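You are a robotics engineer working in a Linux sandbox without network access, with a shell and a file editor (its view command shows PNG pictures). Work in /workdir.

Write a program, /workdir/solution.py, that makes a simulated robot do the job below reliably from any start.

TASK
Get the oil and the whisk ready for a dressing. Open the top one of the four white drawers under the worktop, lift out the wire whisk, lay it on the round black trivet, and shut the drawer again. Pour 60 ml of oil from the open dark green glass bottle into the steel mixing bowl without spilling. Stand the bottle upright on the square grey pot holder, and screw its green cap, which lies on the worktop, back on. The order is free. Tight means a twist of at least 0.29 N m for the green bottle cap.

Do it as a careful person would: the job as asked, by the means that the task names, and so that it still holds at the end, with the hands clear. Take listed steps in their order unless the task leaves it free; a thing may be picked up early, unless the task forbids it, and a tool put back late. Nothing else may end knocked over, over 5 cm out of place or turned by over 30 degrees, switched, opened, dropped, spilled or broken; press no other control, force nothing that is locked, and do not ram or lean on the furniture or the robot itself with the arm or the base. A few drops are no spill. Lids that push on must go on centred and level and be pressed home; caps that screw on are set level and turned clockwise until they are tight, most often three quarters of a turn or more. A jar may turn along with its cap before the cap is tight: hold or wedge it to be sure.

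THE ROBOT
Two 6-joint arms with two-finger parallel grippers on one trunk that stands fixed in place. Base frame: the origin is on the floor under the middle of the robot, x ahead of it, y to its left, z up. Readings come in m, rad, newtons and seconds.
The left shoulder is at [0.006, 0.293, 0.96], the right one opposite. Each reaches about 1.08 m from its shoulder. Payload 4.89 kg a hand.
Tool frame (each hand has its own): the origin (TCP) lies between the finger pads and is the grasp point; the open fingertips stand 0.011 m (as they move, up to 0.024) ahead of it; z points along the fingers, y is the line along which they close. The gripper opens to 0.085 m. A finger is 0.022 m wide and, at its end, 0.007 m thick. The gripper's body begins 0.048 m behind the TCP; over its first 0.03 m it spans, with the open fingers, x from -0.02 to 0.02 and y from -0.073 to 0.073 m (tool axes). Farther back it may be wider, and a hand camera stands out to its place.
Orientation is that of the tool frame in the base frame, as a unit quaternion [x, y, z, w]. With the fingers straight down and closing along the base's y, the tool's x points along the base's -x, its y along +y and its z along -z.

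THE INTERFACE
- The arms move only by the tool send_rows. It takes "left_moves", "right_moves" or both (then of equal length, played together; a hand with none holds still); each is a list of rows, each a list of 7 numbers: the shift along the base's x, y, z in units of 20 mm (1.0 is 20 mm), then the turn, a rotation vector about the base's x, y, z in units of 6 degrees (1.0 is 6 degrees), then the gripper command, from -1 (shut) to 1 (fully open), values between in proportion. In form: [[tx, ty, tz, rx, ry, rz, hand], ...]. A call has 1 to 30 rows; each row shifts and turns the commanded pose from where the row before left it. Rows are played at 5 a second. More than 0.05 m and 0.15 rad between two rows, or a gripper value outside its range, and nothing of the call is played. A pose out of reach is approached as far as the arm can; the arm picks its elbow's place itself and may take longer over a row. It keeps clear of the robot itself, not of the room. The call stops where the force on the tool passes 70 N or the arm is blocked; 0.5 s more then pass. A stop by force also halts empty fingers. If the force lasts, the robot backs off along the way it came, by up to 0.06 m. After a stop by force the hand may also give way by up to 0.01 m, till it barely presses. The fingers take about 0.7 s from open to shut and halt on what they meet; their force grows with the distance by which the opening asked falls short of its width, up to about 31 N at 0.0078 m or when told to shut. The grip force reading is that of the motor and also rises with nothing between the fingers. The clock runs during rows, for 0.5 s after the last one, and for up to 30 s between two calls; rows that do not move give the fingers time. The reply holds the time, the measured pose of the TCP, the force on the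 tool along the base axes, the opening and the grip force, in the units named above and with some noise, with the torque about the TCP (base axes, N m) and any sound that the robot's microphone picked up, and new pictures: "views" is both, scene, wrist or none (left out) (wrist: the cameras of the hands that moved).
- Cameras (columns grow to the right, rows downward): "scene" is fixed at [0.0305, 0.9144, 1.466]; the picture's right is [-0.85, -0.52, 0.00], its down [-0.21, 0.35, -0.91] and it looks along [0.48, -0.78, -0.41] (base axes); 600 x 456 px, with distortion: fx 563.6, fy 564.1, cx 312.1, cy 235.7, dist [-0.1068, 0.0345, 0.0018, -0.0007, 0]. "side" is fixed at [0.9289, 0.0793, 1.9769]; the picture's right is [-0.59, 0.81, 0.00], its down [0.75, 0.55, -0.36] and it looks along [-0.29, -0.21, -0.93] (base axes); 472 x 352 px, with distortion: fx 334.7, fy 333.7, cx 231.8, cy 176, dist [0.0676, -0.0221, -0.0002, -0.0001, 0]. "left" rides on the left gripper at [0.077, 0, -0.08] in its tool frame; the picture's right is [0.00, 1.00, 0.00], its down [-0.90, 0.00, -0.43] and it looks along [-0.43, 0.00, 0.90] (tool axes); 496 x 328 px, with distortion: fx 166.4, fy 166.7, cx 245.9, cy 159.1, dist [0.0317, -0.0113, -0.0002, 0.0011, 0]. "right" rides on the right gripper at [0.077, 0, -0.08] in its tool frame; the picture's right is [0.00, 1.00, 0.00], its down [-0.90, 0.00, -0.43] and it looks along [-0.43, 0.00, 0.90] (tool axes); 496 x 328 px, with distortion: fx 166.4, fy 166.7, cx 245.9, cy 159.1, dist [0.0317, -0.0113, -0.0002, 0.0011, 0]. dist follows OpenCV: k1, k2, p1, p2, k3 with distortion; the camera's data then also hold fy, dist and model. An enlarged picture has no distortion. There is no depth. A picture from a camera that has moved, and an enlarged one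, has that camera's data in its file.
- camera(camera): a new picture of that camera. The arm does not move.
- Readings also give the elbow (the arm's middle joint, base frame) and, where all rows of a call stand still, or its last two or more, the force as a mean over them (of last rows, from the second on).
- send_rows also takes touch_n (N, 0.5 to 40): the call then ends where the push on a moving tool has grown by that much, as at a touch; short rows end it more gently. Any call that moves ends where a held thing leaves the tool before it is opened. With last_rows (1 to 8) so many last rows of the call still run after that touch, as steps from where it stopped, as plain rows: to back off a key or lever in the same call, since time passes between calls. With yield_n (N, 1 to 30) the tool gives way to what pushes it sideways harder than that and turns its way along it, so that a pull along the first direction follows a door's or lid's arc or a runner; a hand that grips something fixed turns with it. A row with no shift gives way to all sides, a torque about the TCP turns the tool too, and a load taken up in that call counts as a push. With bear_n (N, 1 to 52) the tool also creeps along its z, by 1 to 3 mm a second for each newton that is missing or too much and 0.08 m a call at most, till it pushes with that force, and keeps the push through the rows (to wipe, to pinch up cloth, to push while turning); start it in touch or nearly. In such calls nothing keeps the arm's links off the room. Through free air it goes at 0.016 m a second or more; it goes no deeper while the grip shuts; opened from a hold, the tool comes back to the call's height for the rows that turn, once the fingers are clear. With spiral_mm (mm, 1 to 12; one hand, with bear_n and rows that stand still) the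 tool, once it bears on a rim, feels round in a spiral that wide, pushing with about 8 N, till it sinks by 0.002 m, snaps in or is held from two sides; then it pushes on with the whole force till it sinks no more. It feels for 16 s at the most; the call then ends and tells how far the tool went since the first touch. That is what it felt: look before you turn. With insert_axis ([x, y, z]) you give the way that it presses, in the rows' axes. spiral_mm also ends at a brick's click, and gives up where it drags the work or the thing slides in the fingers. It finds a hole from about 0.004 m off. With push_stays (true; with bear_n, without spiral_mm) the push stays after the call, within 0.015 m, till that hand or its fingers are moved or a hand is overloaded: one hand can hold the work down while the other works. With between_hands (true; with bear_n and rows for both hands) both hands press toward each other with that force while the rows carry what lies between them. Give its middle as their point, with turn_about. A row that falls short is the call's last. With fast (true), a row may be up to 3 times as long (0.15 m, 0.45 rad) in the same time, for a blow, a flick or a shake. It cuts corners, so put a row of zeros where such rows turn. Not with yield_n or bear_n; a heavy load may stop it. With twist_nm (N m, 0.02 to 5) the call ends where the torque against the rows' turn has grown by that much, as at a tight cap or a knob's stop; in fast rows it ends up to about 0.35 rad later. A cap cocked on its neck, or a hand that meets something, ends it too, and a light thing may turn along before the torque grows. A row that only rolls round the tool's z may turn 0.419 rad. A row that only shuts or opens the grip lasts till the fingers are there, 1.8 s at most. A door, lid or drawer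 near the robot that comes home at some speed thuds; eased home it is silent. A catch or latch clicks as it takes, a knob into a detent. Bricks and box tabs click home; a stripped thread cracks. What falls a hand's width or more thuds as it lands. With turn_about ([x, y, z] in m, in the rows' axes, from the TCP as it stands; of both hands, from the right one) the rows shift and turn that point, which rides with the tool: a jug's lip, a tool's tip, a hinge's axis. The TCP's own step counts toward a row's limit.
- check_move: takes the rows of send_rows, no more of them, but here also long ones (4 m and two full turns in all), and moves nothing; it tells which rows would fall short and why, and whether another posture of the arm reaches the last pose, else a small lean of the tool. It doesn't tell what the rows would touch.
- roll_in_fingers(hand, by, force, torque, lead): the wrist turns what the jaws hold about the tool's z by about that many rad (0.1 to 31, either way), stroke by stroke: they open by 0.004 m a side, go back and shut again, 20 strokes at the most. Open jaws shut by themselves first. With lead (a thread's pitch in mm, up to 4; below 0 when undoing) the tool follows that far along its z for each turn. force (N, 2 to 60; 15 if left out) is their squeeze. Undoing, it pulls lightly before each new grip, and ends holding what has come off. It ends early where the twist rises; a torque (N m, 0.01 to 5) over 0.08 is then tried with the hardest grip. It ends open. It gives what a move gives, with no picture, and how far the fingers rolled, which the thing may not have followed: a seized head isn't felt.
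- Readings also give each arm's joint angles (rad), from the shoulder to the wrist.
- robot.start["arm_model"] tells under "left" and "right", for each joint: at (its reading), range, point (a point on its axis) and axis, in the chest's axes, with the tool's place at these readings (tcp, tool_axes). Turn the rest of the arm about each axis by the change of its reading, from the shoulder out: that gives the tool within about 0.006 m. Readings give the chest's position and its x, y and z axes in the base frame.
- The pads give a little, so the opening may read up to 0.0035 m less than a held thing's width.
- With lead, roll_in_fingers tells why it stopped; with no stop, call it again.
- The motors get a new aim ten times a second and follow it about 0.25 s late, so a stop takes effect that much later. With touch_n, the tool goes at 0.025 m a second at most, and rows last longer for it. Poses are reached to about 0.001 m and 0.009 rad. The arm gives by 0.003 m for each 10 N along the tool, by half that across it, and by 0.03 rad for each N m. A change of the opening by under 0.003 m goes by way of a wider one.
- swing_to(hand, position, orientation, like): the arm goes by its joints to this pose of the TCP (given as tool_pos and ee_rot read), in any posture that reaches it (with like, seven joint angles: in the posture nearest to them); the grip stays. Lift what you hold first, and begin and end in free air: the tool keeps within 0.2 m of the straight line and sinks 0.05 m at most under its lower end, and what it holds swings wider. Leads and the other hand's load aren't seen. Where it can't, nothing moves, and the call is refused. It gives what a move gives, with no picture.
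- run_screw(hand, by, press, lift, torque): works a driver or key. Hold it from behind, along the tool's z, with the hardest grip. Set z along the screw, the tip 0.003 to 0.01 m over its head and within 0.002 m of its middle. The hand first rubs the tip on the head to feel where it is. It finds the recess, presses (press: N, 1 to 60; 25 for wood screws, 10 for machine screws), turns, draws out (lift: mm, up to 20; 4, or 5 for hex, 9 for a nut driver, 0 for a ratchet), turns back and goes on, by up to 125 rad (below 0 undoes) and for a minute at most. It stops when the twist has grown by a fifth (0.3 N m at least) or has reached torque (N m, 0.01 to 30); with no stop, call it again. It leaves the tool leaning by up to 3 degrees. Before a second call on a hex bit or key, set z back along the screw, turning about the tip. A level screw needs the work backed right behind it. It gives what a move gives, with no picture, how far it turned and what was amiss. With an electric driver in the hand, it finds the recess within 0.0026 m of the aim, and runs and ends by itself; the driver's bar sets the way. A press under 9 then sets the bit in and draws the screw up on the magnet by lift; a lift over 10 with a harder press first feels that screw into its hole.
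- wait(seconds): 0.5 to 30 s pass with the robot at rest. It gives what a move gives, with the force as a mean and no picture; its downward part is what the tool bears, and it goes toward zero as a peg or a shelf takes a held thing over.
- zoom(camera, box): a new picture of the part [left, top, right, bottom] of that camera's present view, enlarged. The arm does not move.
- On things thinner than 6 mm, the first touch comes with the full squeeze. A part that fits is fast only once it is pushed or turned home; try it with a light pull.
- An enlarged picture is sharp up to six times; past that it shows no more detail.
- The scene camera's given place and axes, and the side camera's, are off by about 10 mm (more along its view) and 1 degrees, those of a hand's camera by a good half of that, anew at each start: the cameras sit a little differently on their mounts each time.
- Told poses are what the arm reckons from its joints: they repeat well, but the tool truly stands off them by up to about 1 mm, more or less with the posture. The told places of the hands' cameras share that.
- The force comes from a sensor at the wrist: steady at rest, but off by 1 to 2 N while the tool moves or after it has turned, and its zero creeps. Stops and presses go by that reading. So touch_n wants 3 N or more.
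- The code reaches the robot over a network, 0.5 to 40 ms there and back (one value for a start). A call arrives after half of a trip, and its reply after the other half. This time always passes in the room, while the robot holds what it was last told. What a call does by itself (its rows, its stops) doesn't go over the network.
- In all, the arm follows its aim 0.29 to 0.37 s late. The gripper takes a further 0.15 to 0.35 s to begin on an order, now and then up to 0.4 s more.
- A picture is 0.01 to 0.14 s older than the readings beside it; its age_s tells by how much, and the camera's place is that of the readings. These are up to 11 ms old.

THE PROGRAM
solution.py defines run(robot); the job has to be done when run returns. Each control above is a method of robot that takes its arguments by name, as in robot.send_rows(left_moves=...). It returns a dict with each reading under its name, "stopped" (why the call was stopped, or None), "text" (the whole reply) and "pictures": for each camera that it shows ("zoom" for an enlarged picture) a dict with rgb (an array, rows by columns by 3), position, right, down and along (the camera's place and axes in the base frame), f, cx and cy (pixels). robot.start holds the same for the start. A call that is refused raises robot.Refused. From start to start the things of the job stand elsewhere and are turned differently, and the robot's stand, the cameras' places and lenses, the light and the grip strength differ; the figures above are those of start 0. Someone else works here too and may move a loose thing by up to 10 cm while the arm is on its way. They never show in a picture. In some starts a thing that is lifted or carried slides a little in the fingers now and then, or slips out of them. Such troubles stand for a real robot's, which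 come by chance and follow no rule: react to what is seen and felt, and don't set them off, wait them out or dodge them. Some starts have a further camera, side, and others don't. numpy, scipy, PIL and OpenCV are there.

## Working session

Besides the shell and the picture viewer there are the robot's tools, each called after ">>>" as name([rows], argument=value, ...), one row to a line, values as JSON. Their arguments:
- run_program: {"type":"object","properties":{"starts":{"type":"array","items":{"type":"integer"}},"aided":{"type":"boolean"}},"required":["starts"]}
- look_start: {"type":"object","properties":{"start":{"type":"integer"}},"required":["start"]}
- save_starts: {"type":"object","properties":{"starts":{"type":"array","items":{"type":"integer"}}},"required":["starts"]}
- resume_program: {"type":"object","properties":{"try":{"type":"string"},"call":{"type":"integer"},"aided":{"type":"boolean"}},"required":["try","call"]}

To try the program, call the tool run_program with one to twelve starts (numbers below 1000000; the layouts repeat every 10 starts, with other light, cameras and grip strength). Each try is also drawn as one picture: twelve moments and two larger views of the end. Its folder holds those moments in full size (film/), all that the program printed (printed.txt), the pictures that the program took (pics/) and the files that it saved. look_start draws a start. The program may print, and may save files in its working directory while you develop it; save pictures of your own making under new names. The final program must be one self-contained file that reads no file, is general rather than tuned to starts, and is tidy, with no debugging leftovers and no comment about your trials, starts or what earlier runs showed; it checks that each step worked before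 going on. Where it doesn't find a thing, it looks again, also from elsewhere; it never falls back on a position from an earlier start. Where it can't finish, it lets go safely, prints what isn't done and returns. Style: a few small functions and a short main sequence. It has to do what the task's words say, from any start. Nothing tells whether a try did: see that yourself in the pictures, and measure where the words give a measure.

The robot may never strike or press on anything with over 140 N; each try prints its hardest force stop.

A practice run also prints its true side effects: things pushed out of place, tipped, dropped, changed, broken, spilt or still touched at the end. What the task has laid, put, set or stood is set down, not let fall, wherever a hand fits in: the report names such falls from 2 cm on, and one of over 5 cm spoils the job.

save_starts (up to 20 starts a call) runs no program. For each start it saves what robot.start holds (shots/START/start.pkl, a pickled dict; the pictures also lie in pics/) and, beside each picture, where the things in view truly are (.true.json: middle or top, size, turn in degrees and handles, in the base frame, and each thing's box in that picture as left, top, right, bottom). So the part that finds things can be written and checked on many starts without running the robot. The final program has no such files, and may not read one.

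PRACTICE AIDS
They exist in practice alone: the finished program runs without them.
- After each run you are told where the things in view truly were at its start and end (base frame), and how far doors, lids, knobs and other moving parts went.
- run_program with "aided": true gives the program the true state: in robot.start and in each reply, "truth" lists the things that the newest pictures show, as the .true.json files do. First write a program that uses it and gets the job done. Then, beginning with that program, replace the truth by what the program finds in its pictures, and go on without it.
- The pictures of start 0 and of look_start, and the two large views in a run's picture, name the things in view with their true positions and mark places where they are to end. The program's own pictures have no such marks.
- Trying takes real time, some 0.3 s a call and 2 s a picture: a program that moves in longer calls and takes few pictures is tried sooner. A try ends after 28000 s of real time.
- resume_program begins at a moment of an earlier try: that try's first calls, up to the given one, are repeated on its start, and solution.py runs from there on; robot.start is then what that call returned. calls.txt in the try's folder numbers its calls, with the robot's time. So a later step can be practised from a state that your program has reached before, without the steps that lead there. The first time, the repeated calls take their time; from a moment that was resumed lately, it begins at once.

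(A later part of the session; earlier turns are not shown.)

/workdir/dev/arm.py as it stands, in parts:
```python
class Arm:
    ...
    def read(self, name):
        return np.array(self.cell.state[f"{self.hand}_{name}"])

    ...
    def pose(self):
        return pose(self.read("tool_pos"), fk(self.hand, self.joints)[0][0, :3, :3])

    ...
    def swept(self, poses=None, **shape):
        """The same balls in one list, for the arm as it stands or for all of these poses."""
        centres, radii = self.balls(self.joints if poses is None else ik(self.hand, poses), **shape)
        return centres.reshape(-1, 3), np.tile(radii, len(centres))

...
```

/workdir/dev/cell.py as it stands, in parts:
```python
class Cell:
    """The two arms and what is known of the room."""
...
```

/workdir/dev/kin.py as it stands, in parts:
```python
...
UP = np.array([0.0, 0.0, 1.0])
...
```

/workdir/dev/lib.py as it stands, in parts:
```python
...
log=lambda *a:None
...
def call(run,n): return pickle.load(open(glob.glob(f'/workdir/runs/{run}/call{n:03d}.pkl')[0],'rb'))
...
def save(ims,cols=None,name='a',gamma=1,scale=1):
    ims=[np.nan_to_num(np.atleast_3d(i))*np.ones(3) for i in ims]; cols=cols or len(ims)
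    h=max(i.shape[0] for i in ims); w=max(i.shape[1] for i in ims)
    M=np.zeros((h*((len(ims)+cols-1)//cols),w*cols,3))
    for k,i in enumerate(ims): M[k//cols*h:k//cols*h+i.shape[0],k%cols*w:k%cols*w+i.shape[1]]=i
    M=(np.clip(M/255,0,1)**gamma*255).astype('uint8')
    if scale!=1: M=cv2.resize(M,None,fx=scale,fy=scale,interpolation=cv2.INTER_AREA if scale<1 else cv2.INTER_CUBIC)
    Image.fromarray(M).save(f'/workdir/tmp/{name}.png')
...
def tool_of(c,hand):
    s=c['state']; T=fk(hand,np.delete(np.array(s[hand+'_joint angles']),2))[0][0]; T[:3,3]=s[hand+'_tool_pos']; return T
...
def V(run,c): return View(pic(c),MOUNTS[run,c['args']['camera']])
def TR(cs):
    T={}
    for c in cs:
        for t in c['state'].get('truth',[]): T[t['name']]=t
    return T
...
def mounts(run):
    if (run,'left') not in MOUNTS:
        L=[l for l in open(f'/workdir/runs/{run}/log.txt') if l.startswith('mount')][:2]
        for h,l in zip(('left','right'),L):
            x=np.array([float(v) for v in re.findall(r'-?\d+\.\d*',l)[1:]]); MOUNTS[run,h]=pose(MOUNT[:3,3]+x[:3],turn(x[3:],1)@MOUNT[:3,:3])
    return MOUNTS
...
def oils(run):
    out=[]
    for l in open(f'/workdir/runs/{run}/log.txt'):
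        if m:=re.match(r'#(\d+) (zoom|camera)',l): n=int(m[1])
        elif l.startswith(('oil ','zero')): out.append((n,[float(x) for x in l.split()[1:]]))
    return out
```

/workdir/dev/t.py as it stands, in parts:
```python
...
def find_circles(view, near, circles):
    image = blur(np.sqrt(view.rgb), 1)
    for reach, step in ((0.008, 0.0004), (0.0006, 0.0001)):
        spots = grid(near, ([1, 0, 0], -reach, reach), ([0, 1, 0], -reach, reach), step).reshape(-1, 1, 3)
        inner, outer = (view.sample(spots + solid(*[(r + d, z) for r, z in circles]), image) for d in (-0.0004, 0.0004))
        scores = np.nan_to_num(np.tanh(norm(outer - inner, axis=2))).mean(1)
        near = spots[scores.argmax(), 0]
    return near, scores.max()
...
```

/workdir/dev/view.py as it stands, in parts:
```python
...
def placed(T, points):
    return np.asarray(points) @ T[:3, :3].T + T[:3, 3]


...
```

```bash
cd /workdir/dev && cat lib.py mock.py mock2.py mocks plans lg pl t.py errs.py; ls /workdir/runs /workdir/runs/011; du -sh /workdir/runs; df -h /workdir
```

```text
import os,pickle,glob,sys,json
from PIL import Image
for _f in open('/workdir/dev/parts.txt').read().split():
    exec(compile(open(f'/workdir/dev/{_f}.py').read(),_f+'.py','exec'))
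from mock import load
log=lambda *a:None
np.set_printoptions(precision=4,suppress=True,linewidth=170)
def true_front(T):
    d = T['top worktop drawer']; a = -unit(d['axis']); h = np.array(d['handles'][0]) + a * d['now']
    return pose(h * [1, 1, 0], np.column_stack([a, np.cross(UP, a), UP]))
def calls(run): return [pickle.load(open(f,'rb')) for f in sorted(glob.glob(f'/workdir/runs/{run}/call*.pkl'))]
def call(run,n): return pickle.load(open(glob.glob(f'/workdir/runs/{run}/call{n:03d}.pkl')[0],'rb'))
def pic(c): return list(c['pictures'].values())[0]
def save(ims,cols=None,name='a',gamma=1,scale=1):
    ims=[np.nan_to_num(np.atleast_3d(i))*np.ones(3) for i in ims]; cols=cols or len(ims)
    h=max(i.shape[0] for i in ims); w=max(i.shape[1] for i in ims)
    M=np.zeros((h*((len(ims)+cols-1)//cols),w*cols,3))
    for k,i in enumerate(ims): M[k//cols*h:k//cols*h+i.shape[0],k%cols*w:k%cols*w+i.shape[1]]=i
    M=(np.clip(M/255,0,1)**gamma*255).astype('uint8')
    if scale!=1: M=cv2.resize(M,None,fx=scale,fy=scale,interpolation=cv2.INTER_AREA if scale<1 else cv2.INTER_CUBIC)
    Image.fromarray(M).save(f'/workdir/tmp/{name}.png')
def ruled(im,n):
    im=np.nan_to_num(im).copy(); im[::n,::3]=[255,255,0]; im[::3,::n]=[255,255,0]; return im
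def tool_of(c,hand):
    s=c['state']; T=fk(hand,np.delete(np.array(s[hand+'_joint angles']),2))[0][0]; T[:3,3]=s[hand+'_tool_pos']; return T
def draw(view,parts,scale=2,im=None,col=(255,255,0)):
    if im is None: im=cv2.resize(view.rgb,None,fx=scale,fy=scale,interpolation=cv2.INTER_CUBIC)
    w,n=outline(view,parts)
    for p in view.pixels(w@np.vstack(parts)):
        x,y=np.round((p+0.5)*scale-0.5).astype(int)
        if 0<=x<im.shape[1] and 0<=y<im.shape[0]: im[y,x]=col
    return im
R9=[f'009_start{r}' for r in [0,1,2,3,4,5,6,7,8,9,18,22]]
R5=[f'005_start{r}' for r in range(10,20)]
MOUNTS=pickle.load(open('/workdir/tmp/mounts.pkl','rb')) if os.path.exists('/workdir/tmp/mounts.pkl') else {}
def V(run,c): return View(pic(c),MOUNTS[run,c['args']['camera']])
def TR(cs):
    T={}
    for c in cs:
        for t in c['state'].get('truth',[]): T[t['name']]=t
    return T
def crop(v,p,rad,n=330,parts=None):
    p=np.array(p); q=v.pixels(p); s=rad*v.focal[0]/((p-v.eye)@v.frame[:3,2]); k=n/2/s
    im=cv2.warpAffine(v.rgb,np.array([[-k,0,n/2+k*q[0]],[0,-k,n/2+k*q[1]]]),(n,n),flags=cv2.INTER_CUBIC)
    if parts is not None:
        w,_=outline(v,parts)
        for x,y in np.round(n/2-k*(v.pixels(w@np.vstack(parts))-q)).astype(int):
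            if 0<=x<n and 0<=y<n: im[y,x]=(255,255,0)
    return im
def into(v,T):
    v.frame=np.linalg.inv(T)@v.frame; return v
def true_pose(t): return standing(*t['centre'][:2],np.radians(t['yaw']),t['foot_top_z'][0])
NAMES={'bottle':'olive oil bottle','cap':'green bottle cap','bowl':'steel mixing bowl','pot holder':'pot holder','trivet':'trivet'}
import re
def mounts(run):
    if (run,'left') not in MOUNTS:
        L=[l for l in open(f'/workdir/runs/{run}/log.txt') if l.startswith('mount')][:2]
        for h,l in zip(('left','right'),L):
            x=np.array([float(v) for v in re.findall(r'-?\d+\.\d*',l)[1:]]); MOUNTS[run,h]=pose(MOUNT[:3,3]+x[:3],turn(x[3:],1)@MOUNT[:3,:3])
    return MOUNTS
def blanked(run,c):
    mounts(run); v=V(run,c)
    class R: start=c['state']
    cell=Cell(R); arm=cell.arms[c['args']['camera']=='right']
    v.raw=v.rgb.copy()
    v.blank(*arm.screens(),2); return v
def finds(run):
    last=[]
    for l in open(f'/workdir/runs/{run}/log.txt'):
        if m:=re.match(r'#(\d+) (zoom|camera)',l): last.append(int(m[1]))
        elif m:=re.match(r'(bottle|trivet|cap|pot holder|bowl) (\d) ',l): yield m[1],last[-int(m[2]):],l
R10=[f'010_start{r}' for r in [20,21,32,23,24,25,26,27,28,29]]
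THINGS={t.name:t for t in (BOTTLE,CAP,BOWL,HOLDER,TRIVET)}
R11=[f'011_start{r}' for r in [30,31,42,33,34,35,36,37,38,39]]
def show_finds(items,cols=3,scale=.66,gamma=.7):
    ims=[]
    for run,n0 in items:
        for name,ns,l in finds(run):
            if ns[0]!=n0: continue
            x=[float(v) for v in re.findall(r'-?\d+\.\d*',l)]
            for n in ns:
                c=call(run,n); v=blanked(run,c); v.rgb=np.where(np.isnan(v.rgb),v.raw*[1,.6,.6]+[30,0,0],v.rgb).astype('float32')
                t=TR([c]).get(NAMES[name]); z=t['foot_top_z'][0] if t and t['foot_top_z'][0]<.89 else WORKTOP
                ims.append(draw(v,[placed(standing(*x[2:5],z),x[5]*p) for p in THINGS[name].parts],1))
            break
    save(ims,cols,gamma=gamma,scale=scale)
def refind(items,cols=3,n=320,rad=.13,gamma=.7):
    D=pickle.load(open('/workdir/tmp/data11.pkl','rb')); ims=[]
    for it in items.split():
        r,s,k=it.split('_'); run=f'0{r}_start{s}'; F=D[run]['F']
        name,ns,t=[c for c in D[run]['close'] if c[1][0]==int(k)][0]; th=THINGS[name]
        vs=[blanked(run,call(run,k)) for k in ns]; P=true_pose(t); P[2,3]=WORKTOP+(HOLDER_HEIGHT if P[2,3]>.875 else 0)
        q,Q=th.find(vs,F,grid(P[:3,3],(F[:3,0],-.11,.11),(F[:3,1],-.11,.11),.005)); print(it,round(q,2),(inv(P)@Q)[:2,3])
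        for v in vs:
            v.rgb=np.where(np.isnan(v.rgb),v.raw*[1,.6,.6]+[30,0,0],v.rgb).astype('float32')
            ims.append(crop(v,t['centre'],rad,n,[placed(Q,p) for p in th.parts]))
    save(ims,cols,gamma=gamma)
def oils(run):
    out=[]
    for l in open(f'/workdir/runs/{run}/log.txt'):
        if m:=re.match(r'#(\d+) (zoom|camera)',l): n=int(m[1])
        elif l.startswith(('oil ','zero')): out.append((n,[float(x) for x in l.split()[1:]]))
    return out
import pickle, json, sys, runpy, os
import numpy as np
from scipy.spatial.transform import Rotation
def load(i):
    s=pickle.load(open(f'/workdir/shots/{i}/start.pkl','rb'))
    T={}
    for c in s['pictures']:
        for t in json.load(open(f'/workdir/shots/{i}/pics/000_{c}.true.json'))['things']: T[t['name']]=t
    d=T['top worktop drawer']; a=-np.array(d['axis'])/np.linalg.norm(d['axis']); T['green bottle cap']=dict(name='green bottle cap',yaw=0,foot_top_z=[.87,.892],centre=np.array(d['handles'][0])+0.078*a+0.257*np.cross([0,0,1],a)+[0,0,.119])
    s['truth']=list(T.values())
    return s,T
class Mock:
    class Refused(Exception): pass
    def __init__(self,S,i):
        self.S=S; self.start,self.T=load(i); self.s={k:v for k,v in self.start.items() if k!='pictures'}; self.s['text']=''
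        self.P={h:S['pose'](self.s[h+'_tool_pos'],Rotation.from_quat(self.s[h+'_ee_rot']).as_matrix()) for h in ('left','right')}
    def send_rows(self,**a):
        for h in ('left','right'):
            for r in a.get(h+'_moves',[]):
                r=np.array(r); assert np.linalg.norm(r[:3])<=2.5 and np.linalg.norm(r[3:6])*6<=np.degrees(0.42), r
                P=self.P[h]=self.S['pose'](self.P[h][:3,3]+r[:3]*.02,Rotation.from_rotvec(np.radians(r[3:6]*6)).as_matrix()@self.P[h][:3,:3])
                self.s['time_s']=round(self.s['time_s']+0.2,1)
            if h+'_moves' in a:
                q=self.S['ik'](h,P)[0]; self.s[h+'_joint angles']=np.insert(q,2,0); self.s[h+'_tool_pos']=P[:3,3].round(4); self.s[h+'_ee_rot']=Rotation.from_matrix(P[:3,:3]).as_quat()
        self.s['time_s']+=0.5
        return dict(self.s)
    def camera(self,**a): return dict(stopped=None,text='',pictures={})
    zoom=camera
    def wait(self,**a): return dict(self.s)
if __name__=='__main__':
    os.chdir('/workdir/tmp'); S=runpy.run_path('/workdir/solution.py'); S['run'](Mock(S,int(sys.argv[1])))
"""kinematic run of solution.py with perception stubbed"""
import sys,os,time,numpy as np
from mock import *
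os.makedirs(f'/workdir/tmp/m{sys.argv[1]}',exist_ok=True); os.chdir(f'/workdir/tmp/m{sys.argv[1]}')
S={}; exec(compile(open('/workdir/solution.py').read(),'/workdir/solution.py','exec'),S)
NAMES={'bottle':'olive oil bottle','cap':'green bottle cap','bowl':'steel mixing bowl','pot holder':'pot holder','trivet':'trivet'}
i=int(sys.argv[1]); S['MOCK']=True
class M(Mock):
    def send_rows(self,**a):
        r=Mock.send_rows(self,**a); r['stopped']='as was asked' if a.get('touch_n',10)!=10 or 'twist_nm' in a else None
        for h in ('left','right'):
            if h+'_moves' in a:
                g=(a[h+'_moves'][-1][6]+1)/2*.085
                if g>0: self.s[h+'_width']=g
                r[h+'_width']=self.s[h+'_width']
        return r
R=M(S,i%10)
import lib
T=lib.TR(lib.calls(f'005_start{10+i%10}')); out=T['top worktop drawer']['now']; F=lib.true_front(R.T); F5=lib.true_front(T)
W0=F@S['pose']([out,0,0])@np.linalg.inv(F5)@lib.true_pose(T['whisk'])
rng=np.random.default_rng(i)
def locate(cell,thing):
    P=cell.places.get(thing)
    if P is None:
        P=lib.true_pose(R.T[NAMES[thing.name]])
        if i>=10 and thing.name==list(NAMES)[(i//10-1)%5]:
            rad={'bottle':.045,'cap':.017,'bowl':.11,'pot holder':.09,'trivet':.09}
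            for _ in range(1000):
                Q=S['moved'](P,S['heading'](rng.uniform(0,7))*rng.uniform(.05,.1)); a,u=(np.linalg.inv(F)@Q)[:2,3]
                if a>.0135+rad[thing.name] and u>-.26+rad[thing.name] and all(np.linalg.norm(Q[:2,3]-R.T[NAMES[n]]['centre'][:2])>rad[n]+rad[thing.name] for n in rad if n!=thing.name): P=Q; print('moved',thing.name,round(a,2),round(u,2)); break
    cell.put(thing,P); return P
S['Cell'].locate=locate
S['Arm'].look=lambda *a,**k:None
S['whisk_on_trivet']=lambda *a:True
S['see_cap']=lambda a:None
def see_mouth(arm,m,overs):
    for T_ in overs: arm.move(T_)
    return m
S['see_mouth']=see_mouth
class Gauge:
    def __init__(s,*a): s.v=-70
    def read(s): s.v+=4; return min(max(s.v,0),60)
S['Gauge']=Gauge
S['find_whisk']=lambda *a:None
def calibrate(arm): arm.go(S['mirrored'](arm.hand, S['tool_pose']([0.42, -0.3, 1.38], .3,.87)))
S['calibrate']=calibrate; S['find_counter']=lambda c:F
seize=S['Arm'].seize
def sz(self,name,way_in,widths,*a):
    g=self.grip
    def grip(o): R.s[self.hand+'_width']=np.mean(widths); return g(o)
    self.grip=grip
    try: seize(self,name,way_in,widths,*a)
    finally: del self.grip
S['Arm'].seize=sz
init=S['Cell'].__init__
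def ini(self,r): init(self,r); S['CELL']=self
S['Cell'].__init__=ini
S['find_whisk']=lambda v,floor,c: S['moved'](W0,-S['CELL'].drawn*F[:3,0])
exec(open('/workdir/dev/stubs.py').read()) if os.path.exists('/workdir/dev/stubs.py') else None
t=time.time(); S['run'](R); print(i,'sim',round(R.s['time_s']),'cpu',round(time.time()-t))
#!/bin/bash
cd /workdir/dev; export OMP_NUM_THREADS=1; seq $1 $2 | xargs -P2 -I{} sh -c 'python3 mock2.py {} 2>&1 | grep -v "^ *[~^]*$" | uniq | tail -8 | cut -c1-200 | tr "\n" "|" | sed "s/$/\n/"'
#!/bin/bash
for i in $@; do echo -n "$i: "; grep "^plan" ../tmp/m$i/log.txt | sed 's/plan //; s/np.float64//g; s/\(\.[0-9][0-9][0-9]\)[0-9]*/\1/g; s/the //g; s/[][(),\x27]//g; s/ on pot holder//; s/ on trivet//' | tr '\n' '|'; echo; done
#!/bin/bash
# lg run from to
grep -v "zoom\|camera" /workdir/runs/$1/log.txt | sed "s/'size': [^]]*], //g; s/'name': //g; s/'//g; s/, / /g" | awk -v a=${2:-0} -v b=${3:-9999} '/^#/{n=substr($1,2)+0} n>=a&&n<=b' | cut -c1-${4:-220}
#!/usr/bin/env python3
import sys
for run in sys.argv[1:]:
    out=[];t0=None
    for l in open(f'/workdir/runs/{run}/log.txt'):
        w=l.split()
        if not w: continue
        if w[0]=='zero': out.append(f'zero {float(w[1])*1000:.1f}')
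        if w[0]=='oil':
            if float(w[3])>0 and t0 is None: t0=float(w[1])
            if t0: out.append(f'|{float(w[1])-t0:.0f}s {w[2]}mm {float(w[3]):.0f}')
        if w[0]=='tilt' and t0: out.append(f'@{float(w[1]):.1f}')
    print(run,' '.join(out))
from lib import *
def find_circles(view, near, circles):
    image = blur(np.sqrt(view.rgb), 1)
    for reach, step in ((0.008, 0.0004), (0.0006, 0.0001)):
        spots = grid(near, ([1, 0, 0], -reach, reach), ([0, 1, 0], -reach, reach), step).reshape(-1, 1, 3)
        inner, outer = (view.sample(spots + solid(*[(r + d, z) for r, z in circles]), image) for d in (-0.0004, 0.0004))
        scores = np.nan_to_num(np.tanh(norm(outer - inner, axis=2))).mean(1)
        near = spots[scores.argmax(), 0]
    return near, scores.max()
ims=[]
for run in ['011_start31','011_start33','011_start36','011_start38']:
    L=open(f'/workdir/runs/{run}/log.txt').read().split('\n'); k=[i for i,l in enumerate(L) if l.startswith('capfit')][0]; n=int(L[k-1].split()[0][1:])
    num=lambda l:np.array([float(v) for v in re.findall(r'-?\d+\.\d*',l)])
    x=num(L[k]); C=pose(x[4:7]-x[:3]); y=num([l for l in L if l.startswith('mouthfit')][0]); mouth=y[4:7]-y[:3]
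    mounts(run); v=V(run,call(run,n)); print(run,[l for l in L if l.startswith('mount')][run=='011_start38'])
    print(' cap',*[(lambda r:f"{((r[0]-C[:3,3])*1000).round(1)} {r[1]:.2f}")(find_circles(v,C[:3,3]+dz*UP,[(.0163,0),(.016,.0217)])) for dz in (-.002,0,.002)])
    for k in (3,6,9):
        v=V(run,call(run,n+k))
        print(' mouth',*[(lambda r:f"{((r[0]-mouth)*1000).round(1)} {r[1]:.2f}")(find_circles(v,mouth+dz*UP,[(.0136,0),(.0106,0)])) for dz in (-.002,0,.002)], TR([call(run,n+k)])['olive oil bottle']['centre'])
        ims.append(ruled(v.sample(grid(mouth,([1,0,0],-.022,.022),([0,1,0],-.022,.022),.0002)),110))
save(ims[:6],3,gamma=.6)
from lib import *
import sys
pre=sys.argv[1]
for run in sorted(glob.glob(f'/workdir/runs/{pre}_start*')):
    run=os.path.basename(run); out=[]
    T={}
    for name,ns,l in finds(run):
        for n in ns:
            for t in call(run,n)['state'].get('truth',[]): T[t['name']]=t
        x=[float(v) for v in re.findall(r'-?\d+\.\d*',l)]
        t=T.get(NAMES[name])
        if t is None: continue
        e=norm(np.array(x[2:4])-t['centre'][:2])
        q=x[0]*x[1]
        if e>.1 and q<.15: continue
        out.append(f"{name[:3]}#{ns[0]}/{len(ns)} q{q:.2f} e{e*1000:.0f}"+(f" y{(np.degrees(x[4])-t['yaw']+45)%90-45:.0f}" if name in('bottle','pot holder') else ''))
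    print(run,' | '.join(out))
/workdir/runs:
002_start0
003_start2
004_start0
004_start1
004_start2
004_start9
005_start10
005_start11
005_start12
005_start13
005_start14
005_start15
005_start16
005_start17
005_start18
005_start19
006_start1
006_start2
006_start4
007_start0
007_start1
007_start4
008_start12
008_start2
008_start22
009_start0
009_start1
009_start18
009_start2
009_start22
009_start3
009_start4
009_start5
009_start6
009_start7
009_start8
009_start9
010_start20
010_start21
010_start23
010_start24
010_start25
010_start26
010_start27
010_start28
010_start29
010_start32
011_start30
011_start31
011_start33
011_start34
011_start35
011_start36
011_start37
011_start38
011_start39
011_start42
2.3G	/workdir/runs
Filesystem      Size  Used Avail Use% Mounted on
/dev/vda        252G  3.8G   78G   5% /ls: cannot access '/workdir/runs/011': No such file or directory
```

```bash
cd /workdir/dev && ls ../runs/011_start31 | grep -v call | head; ./pl 011_start31 011_start33 011_start38 | cut -c1-900; python3 -c "
from PIL import Image
im=Image.open('/workdir/start0/pics/000_side.png'); print(im.size)"; cat stubs.py; ./lg 011_start31 | tail -60 | cut -c1-200
```

```text
film
film.png
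log.txt
pics
printed.txt
solution.py
011_start31 zero 2.5 |0s 5.9mm 48 @92.0 |1s 5.6mm 45 |2s 0.0mm 0 |3s 0.0mm 0 |4s 0.0mm 0 |5s 0.0mm 0 |6s 0.0mm 0 |7s 0.0mm 0 |8s 0.0mm 0
011_start33 zero -0.2 |0s 1.2mm 10 @92.0 |1s 4.6mm 37 @91.0 |2s 5.3mm 43 |3s 6.8mm 56 |4s 6.9mm 57 |5s 6.9mm 57 |6s 6.9mm 57 |7s 6.9mm 57 |8s 6.9mm 57 |9s 6.9mm 57
011_start38 zero -1.2 |0s 5.0mm 40 @99.0 |1s 0.0mm 0 |2s 0.0mm 0 |3s 0.0mm 0 |4s 0.0mm 0 |5s 0.0mm 0 |6s 0.0mm 0 |7s 0.0mm 0 |8s 0.0mm 0
(472, 352)
if len(sys.argv)>2: exec(open('/workdir/dev/'+sys.argv[2]).read())
#207 264.2 send l 5 [0.7778 0.136 1.1995] [-1.2 1.2 7.5] [0.19 -0.03 -0.01] 0.0333  the left tool went since the first touch: [0.0007 -0.0009 0.0]
sunk 0.0010841019978584665
#208 266.8 send l 10 [0.7759 0.1373 1.1993] [-3.5 -2.1 8.9] [0.49 -0.15 0.17] 0.0333 
#209 269.5 send l 10 [0.776 0.139 1.1993] [-3.3 -2.9 7.4] [0.49 -0.11 0.2] 0.0333 
#210 272.1 send l 10 [0.7758 0.1408 1.1991] [-3.6 -3.5 7.3] [0.5 -0.07 0.2] 0.0333 
#211 274.8 send l 10 [0.7777 0.1425 1.1944] [-5.0 -3.7 0.6] [0.33 -0.12 0.11] 0.0333 
#212 275.8 wait l 0 [0.7777 0.1426 1.1944] [-4.6 -3.6 0.9] [0.33 -0.08 0.09] 0.0333 
{green bottle cap centre: [0.778 0.142 1.178] yaw: -144.0 tilt: 0 foot_top_z: [1.167 1.189]} {olive oil bottle centre: [0.779 0.141 1.027] yaw: 110.0 tilt: 1 foot_top_z: [0.88 1.173]}
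#214 277.1 send l 1 [0.7777 0.1426 1.1944] [-0.8 -2.8 0.4] [0.37 -0.09 0.06] 0.05 
#215 280.9 send l 16 [0.7776 0.1356 1.1947] [3.9 9.1 -1.4] [-1.16 0.43 -0.23] 0.05 
#216 282.8 send l 1 [0.7773 0.1368 1.1964] [0.3 11.3 0.6] [-1.17 0.5 -0.2] 0.0329 
#217 285.5 send l 10 [0.7761 0.1388 1.1958] [-4.5 -1.6 3.6] [0.41 -0.12 0.15] 0.0329 
#218 288.2 send l 10 [0.7762 0.1399 1.1952] [-4.8 -2.0 2.7] [0.42 -0.13 0.19] 0.0329 
#219 290.9 send l 10 [0.7774 0.1414 1.1951] [-4.1 -2.9 1.6] [0.53 -0.02 0.17] 0.0329 
#220 293.6 send l 10 [0.7788 0.1425 1.1949] [-5.2 -3.1 1.2] [0.51 -0.09 0.13] 0.0329 
#221 294.6 wait l 0 [0.7789 0.1425 1.195] [-4.6 -3.2 0.7] [0.5 -0.08 0.11] 0.0329 
{green bottle cap centre: [0.779 0.141 1.167] yaw: 96.0 tilt: 0 foot_top_z: [1.156 1.178]} {olive oil bottle centre: [0.779 0.14 1.027] yaw: 110.0 tilt: 0 foot_top_z: [0.881 1.173]}
#223 296.4 send l 1 [0.7785 0.1425 1.1949] [-1.1 -2.6 0.5] [0.37 -0.14 0.08] 0.05 
#224 300.2 send l 16 [0.7777 0.1365 1.1956] [4.4 9.1 -1.2] [-1.12 0.5 -0.21] 0.05 
#225 302.3 send l 1 [0.7772 0.1374 1.1967] [1.5 11.4 1.8] [-1.13 0.45 -0.21] 0.0333 
#226 305.0 send l 10 [0.7768 0.1389 1.1964] [-3.9 -1.4 3.2] [0.36 -0.07 0.14] 0.0333 
#227 307.6 send l 10 [0.7768 0.1403 1.196] [-4.0 -2.6 2.4] [0.53 -0.11 0.22] 0.0333 
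#228 310.3 send l 10 [0.7773 0.1413 1.1955] [-4.4 -2.4 3.1] [0.49 -0.1 0.19] 0.0333 
#229 312.9 send l 10 [0.7794 0.1424 1.1955] [-4.7 -3.2 3.0] [0.42 -0.03 0.11] 0.0333 
#230 313.9 wait l 0 [0.7793 0.1424 1.1955] [-4.9 -2.9 2.2] [0.38 -0.08 0.11] 0.0333 
{green bottle cap centre: [0.779 0.141 1.166] yaw: -23.0 tilt: 0 foot_top_z: [1.155 1.177]} {olive oil bottle centre: [0.779 0.14 1.027] yaw: 110.0 tilt: 0 foot_top_z: [0.881 1.173]}
#232 316.1 send l 1 [0.7782 0.1423 1.1953] [-0.9 -2.7 0.3] [0.36 -0.09 0.06] 0.05 
#233 319.9 send l 16 [0.7791 0.1367 1.195] [4.0 9.1 -1.4] [-1.13 0.44 -0.22] 0.05 
#234 321.4 send l 1 [0.7784 0.1372 1.1964] [1.4 11.8 0.9] [-1.05 0.5 -0.19] 0.0329 
#235 324.2 send l 10 [0.7775 0.1381 1.1959] [-1.7 -1.5 0.9] [0.28 -0.07 0.06] 0.0329 stopped in row 8 (left hand): the torque grew by the amount asked; the commanded pose is now the measured one stopp
TROUBLE the left arm fell short: stopped in row 8 (left hand): the torque grew by the amount asked; the commanded pose is now the measured one
#236 325.6 send l 1 [0.7775 0.138 1.1959] [-0.9 -1.9 0.6] [0.24 -0.07 0.07] 0.0549 
#237 326.9 send l 3 [0.7774 0.138 1.2313] [-1.6 -2.2 0.0] [0.28 -0.2 0.07] 0.0549 
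#238 329.8 send l 11 [0.4205 0.3001 1.3598] [-2.4 -3.5 0.7] [0.41 -0.23 0.25] 0.0549 
#239 331.2 send l 1 [0.4205 0.3001 1.3598] [-2.7 -3.1 0.5] [0.38 -0.28 0.22] 0.0851 
bottle 1 0.61 0.77 [0.7787 0.1402 0.3457 0.9999] 0.44
cap 1 0.02 0.49 [ 0.6976  0.1507 -0.0706  1.0001] 0.01
cap 1 0.11 0.3 [0.7801 0.1113 0.1505 1.    ] 0.08
cap 1 0.11 0.31 [0.7942 0.1049 0.056  0.9999] 0.13
#244 333.4 send l 4 [0.4538 0.2576 1.2363] [-3.1 -3.2 0.4] [0.36 -0.31 0.25] 0.0851 
cap 1 0.02 0.5 [ 0.6881  0.1381 -0.1833  1.    ] 0.02
cap 1 0.12 0.33 [0.7833 0.1107 0.1564 1.0001] 0.09
cap 1 0.12 0.35 [0.7717 0.1148 0.1567 1.    ] 0.1
#248 335.2 send l 4 [0.4201 0.3007 1.3601] [-2.6 -3.4 -0.1] [0.42 -0.31 0.23] 0.0851 
#249 337.2 send l 6 [0.5799 0.3037 1.2365] [-3.1 -3.6 0.7] [0.42 -0.3 0.28] 0.0851 
cap 1 0.03 0.35 [ 0.7042  0.1613 -0.0135  1.0001] 0.02
#252 339.3 send l 6 [0.42 0.2998 1.3607] [-2.5 -3.3 0.1] [0.4 -0.28 0.23] 0.0851 
#253 341.1 send l 5 [0.4009 0.3754 1.2267] [-2.1 -4.3 0.6] [0.45 -0.17 0.12] 0.0851 
cap 1 0.03 0.48 [ 0.7537  0.2278 -0.0422  1.0002] 0.02
cap 1 0.08 0.29 [0.7853 0.1067 0.1643 1.0001] 0.07
cap 1 0.08 0.31 [0.7725 0.1133 0.081  1.    ] 0.07
#257 343.1 send l 5 [0.4206 0.3005 1.3599] [-2.8 -3.2 0.3] [0.39 -0.3 0.21] 0.0851 
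#258 345.6 send l 9 [0.7549 0.2062 1.2269] [-1.7 -0.7 0.6] [0.09 -0.17 0.08] 0.0851 
cap 1 0.02 0.24 [ 0.7931  0.2182 -0.1705  1.0001] 0.01
cap 1 0.01 0.26 [0.7703 0.2157 0.1654 1.0001] 0.01
cap 1 0.24 0.24 [1.0853 0.0081 0.1365 1.0001] 0.18
cap 1 0.25 0.22 [ 1.0847  0.0087 -0.0949  0.9998] 0.16
#263 348.8 send l 9 [0.4192 0.2998 1.3603] [-2.7 -3.2 0.5] [0.4 -0.28 0.23] 0.0851 
TROUBLE the cap isnt to be seen
#264 349.8 send l 2 [0.4203 0.3003 1.3596] [-2.6 -3.4 0.4] [0.4 -0.29 0.23] 0.0851 
```

View /workdir/start0/pics/000_scene.png

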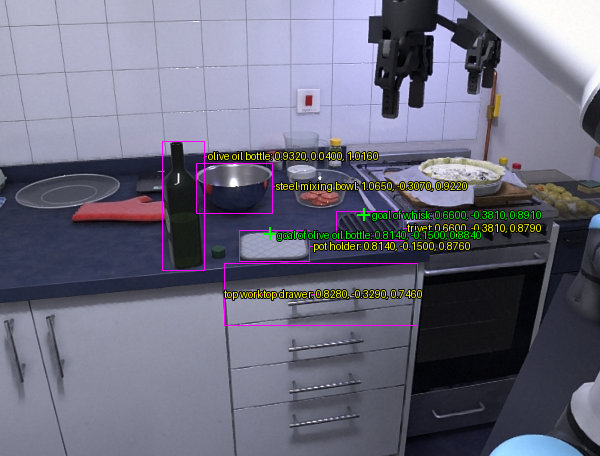

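```bash
cd /workdir/dev && cat > t3.py <<'E'
from lib import *
ims=[]
for run in ['011_start33','011_start31','011_start38']:
    O=oils(run); k=[i for i,(n,x) in enumerate(O) if len(x)>3 and x[2]>0][0]; mounts(run)
    for i in (0,k,k+1,len(O)-1):
        c=call(run,O[i][0]); v=V(run,c); ims.append(v.rgb)
    b=np.array(TR([c])['steel mixing bowl']['centre']); b[2]=.87; d=v.eye-b; print(run,norm(d),np.degrees(np.arcsin(d[2]/norm(d))))
save(ims,4,scale=.55,gamma=.8)
E
python3 t3.py; for r in ../runs/0*; do grep -l "^oil" $r/log.txt; done 2>/dev/null
```

```text
011_start33 0.5071277438918116 49.81437812519094
011_start31 0.49642410815860777 37.79214178462491
011_start38 1.0112539678751704 29.30835194211315
../runs/011_start31/log.txt
../runs/011_start33/log.txt
../runs/011_start34/log.txt
../runs/011_start35/log.txt
../runs/011_start37/log.txt
../runs/011_start38/log.txt
../runs/011_start42/log.txt
```

View /workdir/tmp/a.png

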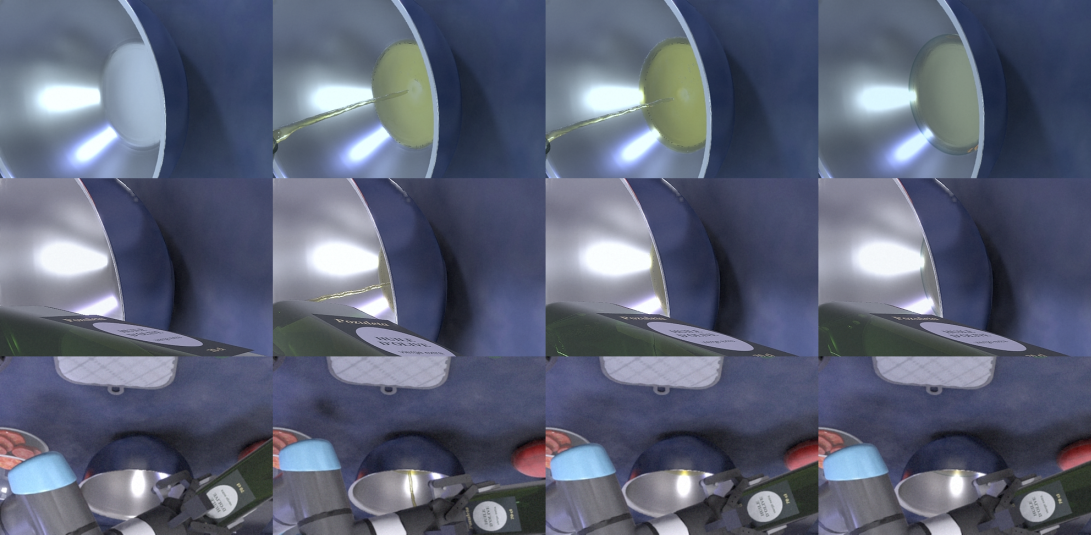

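```bash
cd /workdir/dev && ./lg 011_start31 180 208 | cut -c1-170; for r in 33 36 38; do echo == $r; ./lg 011_start$r | grep -A22 "^capfit" | cut -c1-190 | head -12; done; cat > t3.py <<'E'
from lib import *
run='011_start31'
for n in (198,201,204,213):
    try: c=call(run,n)
    except: continue
    class R: start=c['state']
    cell=Cell(R); L,Rr=cell.arms
    a,ra=L.swept(opening=.05); b,rb=Rr.swept(opening=.07); D=cdist(a,b)-ra[:,None]-rb; i,j=np.unravel_index(D.argmin(),D.shape)
    print(n,L.joints,Rr.joints,D.min(),i,j,a[i],b[j],L.pose[:3,2])
E
python3 t3.py; ls ../runs/011_start31/film
```

```text
#181 201.4 send l 12 [0.6626 0.2561 0.9571] [5.2 6.2 -1.1] [-0.79 0.65 -0.19] 0.0851 
cap 2 0.72 0.65 [0.668  0.258  0.0842 0.9999] 0.53
#184 204.8 send l 13 [0.6626 0.2562 0.8973] [0.5 -0.1 0.0] [0.01 0.06 0.0] 0.0553 
#185 206.9 send l 1 [0.6625 0.2561 0.8974] [-0.1 0.2 -0.4] [-0.03 -0.04 -0.03] 0.0333 
#186 208.6 send l 5 [0.6624 0.2564 0.948] [0.4 -0.1 -0.3] [0.0 0.03 -0.02] 0.0333 
#187 215.5 send l 30 [0.8032 0.3728 1.349] [-2.9 -3.6 0.1] [0.37 -0.27 0.28] 0.0333 
#188 219.4 send l 16 [0.7773 0.1453 1.2302] [-4.2 -10.1 1.6] [1.35 -0.49 0.29] 0.0333 
#189 223.3 send r 16 [0.6332 0.0748 1.0052] [-2.7 -2.1 1.0] [0.06 -0.04 0.1] 0.0851 
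bottle 1 0.52 0.75 [0.7783 0.1418 0.4682 1.    ] 0.53
#191 224.9 send r 3 [0.7035 0.1041 1.0058] [-3.3 -1.8 1.4] [-0.02 -0.03 0.02] 0.0851 
bottle 1 0.51 0.72 [0.7799 0.1409 0.353  1.0002] 0.51
#193 230.8 send r 25 [0.772 0.1381 1.0058] [0.4 -0.1 0.4] [0.02 0.06 0.01] 0.0851 
#194 232.9 send r 1 [0.772 0.138 1.0059] [-0.2 -0.2 0.3] [0.02 -0.01 0.02] 0.0696 
capfit [-0.      0.0022 -0.0006] 0.2696834972500801 [0.7785 0.1419 1.2018] {green bottle cap centre: [0.777 0.144 1.214] yaw: -145.0 tilt: 0 foot_top_z: [1.203 1.225]}
#196 234.2 send l 2 [0.7774 0.1435 1.2313] [-4.7 -9.2 1.6] [1.25 -0.56 0.28] 0.0333 
#197 235.2 wait l 0 [0.7775 0.1435 1.2314] [-4.1 -9.6 1.6] [1.32 -0.48 0.27] 0.0333 
#199 237.9 send l 10 [0.7751 0.1405 1.2297] [-1.8 -3.9 0.8] [0.51 -0.19 0.19] 0.0333 
#200 238.9 wait l 0 [0.7751 0.1403 1.2298] [-1.9 -3.9 0.7] [0.5 -0.2 0.2] 0.0333 
#202 241.6 send l 10 [0.7757 0.138 1.2309] [1.0 2.0 -0.5] [-0.25 0.09 -0.05] 0.0333 
#203 242.6 wait l 0 [0.7757 0.1382 1.2309] [1.1 2.2 -0.3] [-0.29 0.12 -0.06] 0.0333 
mouthfit [-0.0003 -0.0015 -0.0002] 0.2436747959587309 [0.7796 0.1394 1.1723] {olive oil bottle centre: [0.778 0.141 1.026] yaw: 110.0 tilt: 1 foot_top_z: [0.879 1.173]}
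#205 244.8 send l 5 [0.7776 0.137 1.2058] [1.0 2.1 0.3] [-0.3 0.13 -0.05] 0.0333 
#206 246.9 send l 19 [0.7773 0.1367 1.1997] [0.3 -0.3 0.9] [0.06 -0.01 0.0] 0.0333 stopped in row 8 (left hand): the force on the tool changed by as much as was asked; th
sunk 0.0008841019978584885
#207 264.2 send l 5 [0.7778 0.136 1.1995] [-1.2 1.2 7.5] [0.19 -0.03 -0.01] 0.0333  the left tool went since the first touch: [0.0007 -0.0009 0.0]
sunk 0.0010841019978584665
#208 266.8 send l 10 [0.7759 0.1373 1.1993] [-3.5 -2.1 8.9] [0.49 -0.15 0.17] 0.0333 
== 33
capfit [0.     0.0025 0.0003] 0.7819173898299535 [0.741  0.1125 1.2034] {green bottle cap centre: [0.74 0.111 1.214] yaw: -15.0 tilt: 0 foot_top_z: [1.203 1.225]}
#194 245.2 send l 2 [0.7402 0.1103 1.2291] [0.2 1.0 -1.4] [-0.16 0.03 -0.01] 0.0332 
#195 246.2 wait l 0 [0.7402 0.1104 1.2292] [0.5 1.1 -1.7] [-0.18 0.07 -0.01] 0.0332 
#197 248.9 send l 10 [0.7396 0.1091 1.2292] [2.1 3.7 -4.7] [-0.52 0.18 -0.08] 0.0332 
#198 249.9 wait l 0 [0.7395 0.109 1.2292] [1.9 3.3 -4.6] [-0.46 0.16 -0.07] 0.0332 
#200 252.6 send l 10 [0.741 0.1087 1.2294] [3.3 6.4 -8.4] [-0.71 0.32 -0.02] 0.0332 
#201 253.6 wait l 0 [0.7411 0.1087 1.2295] [3.0 6.1 -8.5] [-0.68 0.27 -0.02] 0.0332 
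mouthfit [-0.0001 -0.0012 -0.0001] 0.2634712135129505 [0.7386 0.1085 1.1724] {olive oil bottle centre: [0.739 0.11 1.026] yaw: -25.0 tilt: 1 foot_top_z: [0.879 1.173]}
#203 255.8 send l 5 [0.7388 0.1079 1.2045] [2.8 6.5 -8.0] [-0.72 0.27 -0.02] 0.0332 
#204 257.7 send l 19 [0.7387 0.1077 1.1998] [0.2 -0.3 -0.1] [0.03 -0.02 0.02] 0.0332 stopped in row 7 (left hand): the force on the tool changed by as much as was asked; the commanded pose n
sunk -0.0005344453566147322
#205 264.9 send l 5 [0.7359 0.1067 1.1842] [0.5 0.1 0.8] [-0.05 -0.04 -0.02] 0.0332 stopped in row 5 (left hand): it sank and bears again or is held from two sides; the commanded pose is now
== 36
capfit [ 0.     -0.0009  0.0005] 0.38907827317714694 [0.806  0.092  1.2034] {green bottle cap centre: [0.806 0.094 1.215] yaw: 177.0 tilt: 1 foot_top_z: [1.204 1.226]}
#172 289.8 send l 2 [0.8045 0.102 1.23] [-0.3 1.5 -5.5] [-0.58 -0.18 0.04] 0.0328 
#173 290.8 wait l 0 [0.8045 0.1022 1.2295] [0.3 2.0 -5.6] [-0.65 -0.12 0.04] 0.0328 
#175 293.1 send l 8 [0.7993 0.0988 1.2301] [-0.1 1.5 -3.5] [-0.32 -0.26 -0.05] 0.0328 
#176 294.1 wait l 0 [0.7994 0.0989 1.2299] [-0.1 1.2 -3.9] [-0.3 -0.28 -0.03] 0.0328 
#178 296.4 send l 8 [0.7971 0.0921 1.2288] [-0.1 0.5 -1.8] [-0.05 -0.16 -0.01] 0.0328 
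#179 297.5 wait l 0 [0.7972 0.0923 1.2289] [-0.2 0.3 -1.8] [-0.04 -0.16 -0.02] 0.0328 
mouthfit [ 0.003  -0.001  -0.0003] 0.3565483586324586 [0.8087 0.0918 1.1722] {olive oil bottle centre: [0.807 0.094 1.026] yaw: -20.0 tilt: 1 foot_top_z: [0.879 1.173]}
#181 299.7 send l 5 [0.7994 0.0898 1.2047] [0.1 0.2 -2.2] [-0.01 -0.16 0.02] 0.0328 
#182 302.0 send l 19 [0.7988 0.0896 1.1981] [0.2 -0.1 0.8] [0.0 0.03 -0.01] 0.0328 stopped in row 9 (left hand): the force on the tool changed by as much as was asked; the commanded pose now
sunk 0.0011049179009643417
#183 310.9 send l 5 [0.8025 0.091 1.1829] [-0.4 0.2 0.4] [-0.03 -0.13 -0.02] 0.0328 stopped in row 5 (left hand): it sank and bears again or is held from two sides; the commanded pose is now
== 38
capfit [ 0.0023 -0.0027 -0.    ] 0.8113877133528391 [ 0.7526 -0.0892  1.2023] {green bottle cap centre: [0.753 -0.089 1.213] yaw: 156.0 tilt: 0 foot_top_z: [1.202 1.224]}
#249 285.0 send r 2 [0.7423 -0.0786 1.2298] [1.2 -3.2 2.8] [0.53 0.28 0.02] 0.0328 
#250 286.0 wait r 0 [0.7423 -0.0786 1.2298] [0.7 -3.2 2.3] [0.51 0.18 0.04] 0.0328 
#252 288.7 send r 10 [0.7386 -0.0885 1.2298] [0.5 -0.1 -0.2] [0.02 0.04 -0.01] 0.0328 
#253 289.8 wait r 0 [0.7384 -0.0886 1.2302] [0.2 -0.4 -0.4] [0.05 0.0 0.01] 0.0328 
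#255 292.5 send r 10 [0.7462 -0.0981 1.2302] [-0.2 1.4 -2.5] [-0.03 -0.08 -0.01] 0.0328 
#256 293.5 wait r 0 [0.7462 -0.0981 1.2302] [0.0 1.2 -2.2] [-0.01 -0.06 0.0] 0.0328 
mouthfit [0.0017 0.0028 0.0002] 0.24566685765981675 [ 0.7528 -0.086   1.1727] {olive oil bottle centre: [0.753 -0.087 1.026] yaw: -101.0 tilt: 1 foot_top_z: [0.88 1.173]}
#258 295.7 send r 5 [0.7485 -0.0971 1.2053] [-1.1 1.3 -2.1] [-0.04 -0.2 -0.05] 0.0328 
#259 297.7 send r 18 [0.7482 -0.0972 1.2002] [0.9 -0.2 0.9] [0.04 0.07 0.04] 0.0328 stopped in row 7 (right hand): the force on the tool changed by as much as was asked; the commanded pose n
sunk 4.540631127003536e-05
#260 308.5 send r 5 [0.751 -0.0954 1.1849] [1.3 -0.6 0.5] [0.03 0.14 0.07] 0.0328 stopped in row 5 (right hand): it sank and bears again or is held from two sides; the commanded pose is now 
198 [ 0.087  0.649  0.525  1.265  1.236 -1.29 ] [0.565 0.831 1.311 3.203 1.758 0.101] 0.12632777272363055 37 30 [0.7505 0.1346 1.2218] [0.6555 0.0941 1.0739] [ 0.057  -0.3348 -0.9406]
201 [ 0.182  0.475  0.878  1.702  1.52  -0.157] [0.565 0.831 1.311 3.203 1.758 0.101] 0.1295431751157597 37 31 [0.7687 0.1122 1.2197] [0.6885 0.1062 1.0547] [ 0.3267 -0.1117 -0.9385]
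204 [0.29  0.641 0.574 1.419 1.859 0.956] [0.565 0.831 1.311 3.203 1.758 0.101] 0.12867015735787302 32 26 [0.6901 0.0672 1.2874] [0.5731 0.0639 1.1219] [ 0.2674  0.2168 -0.9389]
213 [ 0.087  0.6    0.707  1.4    1.237 -1.285] [0.565 0.831 1.306 3.19  1.758 0.101] 0.0922775181409126 37 31 [0.751  0.1347 1.1848] [0.6895 0.1069 1.055 ] [ 0.0589 -0.334  -0.9407]
00_0s.png
01_20s.png
02_55s.png
03_72s.png
04_91s.png
05_111s.png
06_142s.png
07_168s.png
08_201s.png
09_245s.png
10_313s.png
11_350s.png
```

```bash
cd /workdir/dev && cat > t3.py <<'E'
exec(open('t.py').read().split('ims=[]')[0])
for run,hand,seat in [('011_start31','left',None),('011_start33','left',[0.7359,0.1067]),('011_start36','left',[0.8025,0.091]),('011_start38','right',[0.751,-0.0954])]:
    L=open(f'/workdir/runs/{run}/log.txt').read().split('\n'); k=[i for i,l in enumerate(L) if l.startswith('capfit')][0]; n=int(L[k-1].split()[0][1:])
    num=lambda l:np.array([float(v) for v in re.findall(r'-?\d+\.\d*',l)])
    x=num(L[k]); C=pose(x[4:7]-x[:3]); y=num([l for l in L if l.startswith('mouthfit')][0]); mouth=y[4:7]-y[:3]
    mounts(run); print(run); T0=tool_of(call(run,n),hand); TL=tool_of(call(run,n+9),hand)
    v=V(run,call(run,n))
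    print(' cap',*[(lambda r:f"{(placed(TL@inv(T0),r[0])-placed(TL@inv(T0),C[:3,3])).round(4)*1000} {r[1]:.3f}")(find_circles(v,C[:3,3]+dz*UP,[(.0163,0),(.016,.0217)])) for dz in (-.004,-.002,-.001,0,.001,.002,.004)])
    cap=placed(TL@inv(T0),find_circles(v,C[:3,3],[(.0163,0),(.016,.0217)])[0])
    for k in (3,6,9):
        v=V(run,call(run,n+k)); m,s=find_circles(v,mouth,[(.0136,0),(.0106,0)])
        print(' mouth',((m-mouth)*1000).round(1),round(s,2),'tcp for centred',(TL[:3,3]+m-cap)[:2],seat)
E
python3 t3.py
```

```text
011_start31
 cap [-0.5 -0.8 -4. ] 0.515 [-0.3 -0.9 -2. ] 0.550 [-2.5 -3.  -1. ] 0.597 [-4.1 -4.1  0. ] 0.738 [-5.2 -5.3  1. ] 0.698 [-5.8 -5.5  2. ] 0.532 [-4.6 -6.9  4. ] 0.363
 mouth [-5.9  1.6  0. ] 0.79 tcp for centred [0.7736 0.143 ] None
 mouth [-6.5  0.6  0. ] 0.77 tcp for centred [0.773 0.142] None
 mouth [-6.4 -0.3  0. ] 0.73 tcp for centred [0.7731 0.1411] None
011_start33
 cap [-0.   0.8 -4. ] 0.533 [ 0.3  0.6 -2. ] 0.573 [-0.9 -0.1 -1. ] 0.697 [-1.8 -0.7  0. ] 0.745 [-2.4 -1.5  1. ] 0.757 [-3.4 -2.2  2. ] 0.711 [-6.  -4.2  4. ] 0.592
 mouth [-0.8 -1.9  0. ] 0.63 tcp for centred [0.7377 0.1067] [0.7359, 0.1067]
 mouth [-1.3 -1.7  0. ] 0.79 tcp for centred [0.7372 0.1069] [0.7359, 0.1067]
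 mouth [-1.3 -2.2  0. ] 0.86 tcp for centred [0.7372 0.1064] [0.7359, 0.1067]
011_start36
 cap [ 8.   1.5 -4. ] 0.365 [ 4.7  0.9 -2. ] 0.388 [ 3.2  0.6 -1. ] 0.405 [ 1.7  0.8 -0. ] 0.448 [2.2 0.8 1. ] 0.527 [-1.4  0.4  2. ] 0.712 [-7.9 -2.4  4. ] 0.490
 mouth [ 4.  -0.2  0. ] 0.75 tcp for centred [0.7999 0.0904] [0.8025, 0.091]
 mouth [ 4.  -0.3  0. ] 0.69 tcp for centred [0.7999 0.0903] [0.8025, 0.091]
 mouth [ 3.7 -0.8  0. ] 0.68 tcp for centred [0.7996 0.0898] [0.8025, 0.091]
011_start38
 cap [ 3.1  9.8 -4.1] 0.426 [ 3.8 10.2 -2.1] 0.547 [ 2.4  6.7 -1.1] 0.646 [ 1.2  3.4 -0. ] 0.790 [0.5 0.9 1. ] 0.761 [ 0.2 -0.8  2. ] 0.555 [ -1.8 -10.2   4.1] 0.480
 mouth [3.3 4.7 0. ] 0.67 tcp for centred [ 0.7504 -0.0954] [0.751, -0.0954]
 mouth [2.8 4.6 0. ] 0.7 tcp for centred [ 0.7499 -0.0955] [0.751, -0.0954]
 mouth [3.5 4.4 0. ] 0.72 tcp for centred [ 0.7506 -0.0957] [0.751, -0.0954]
```

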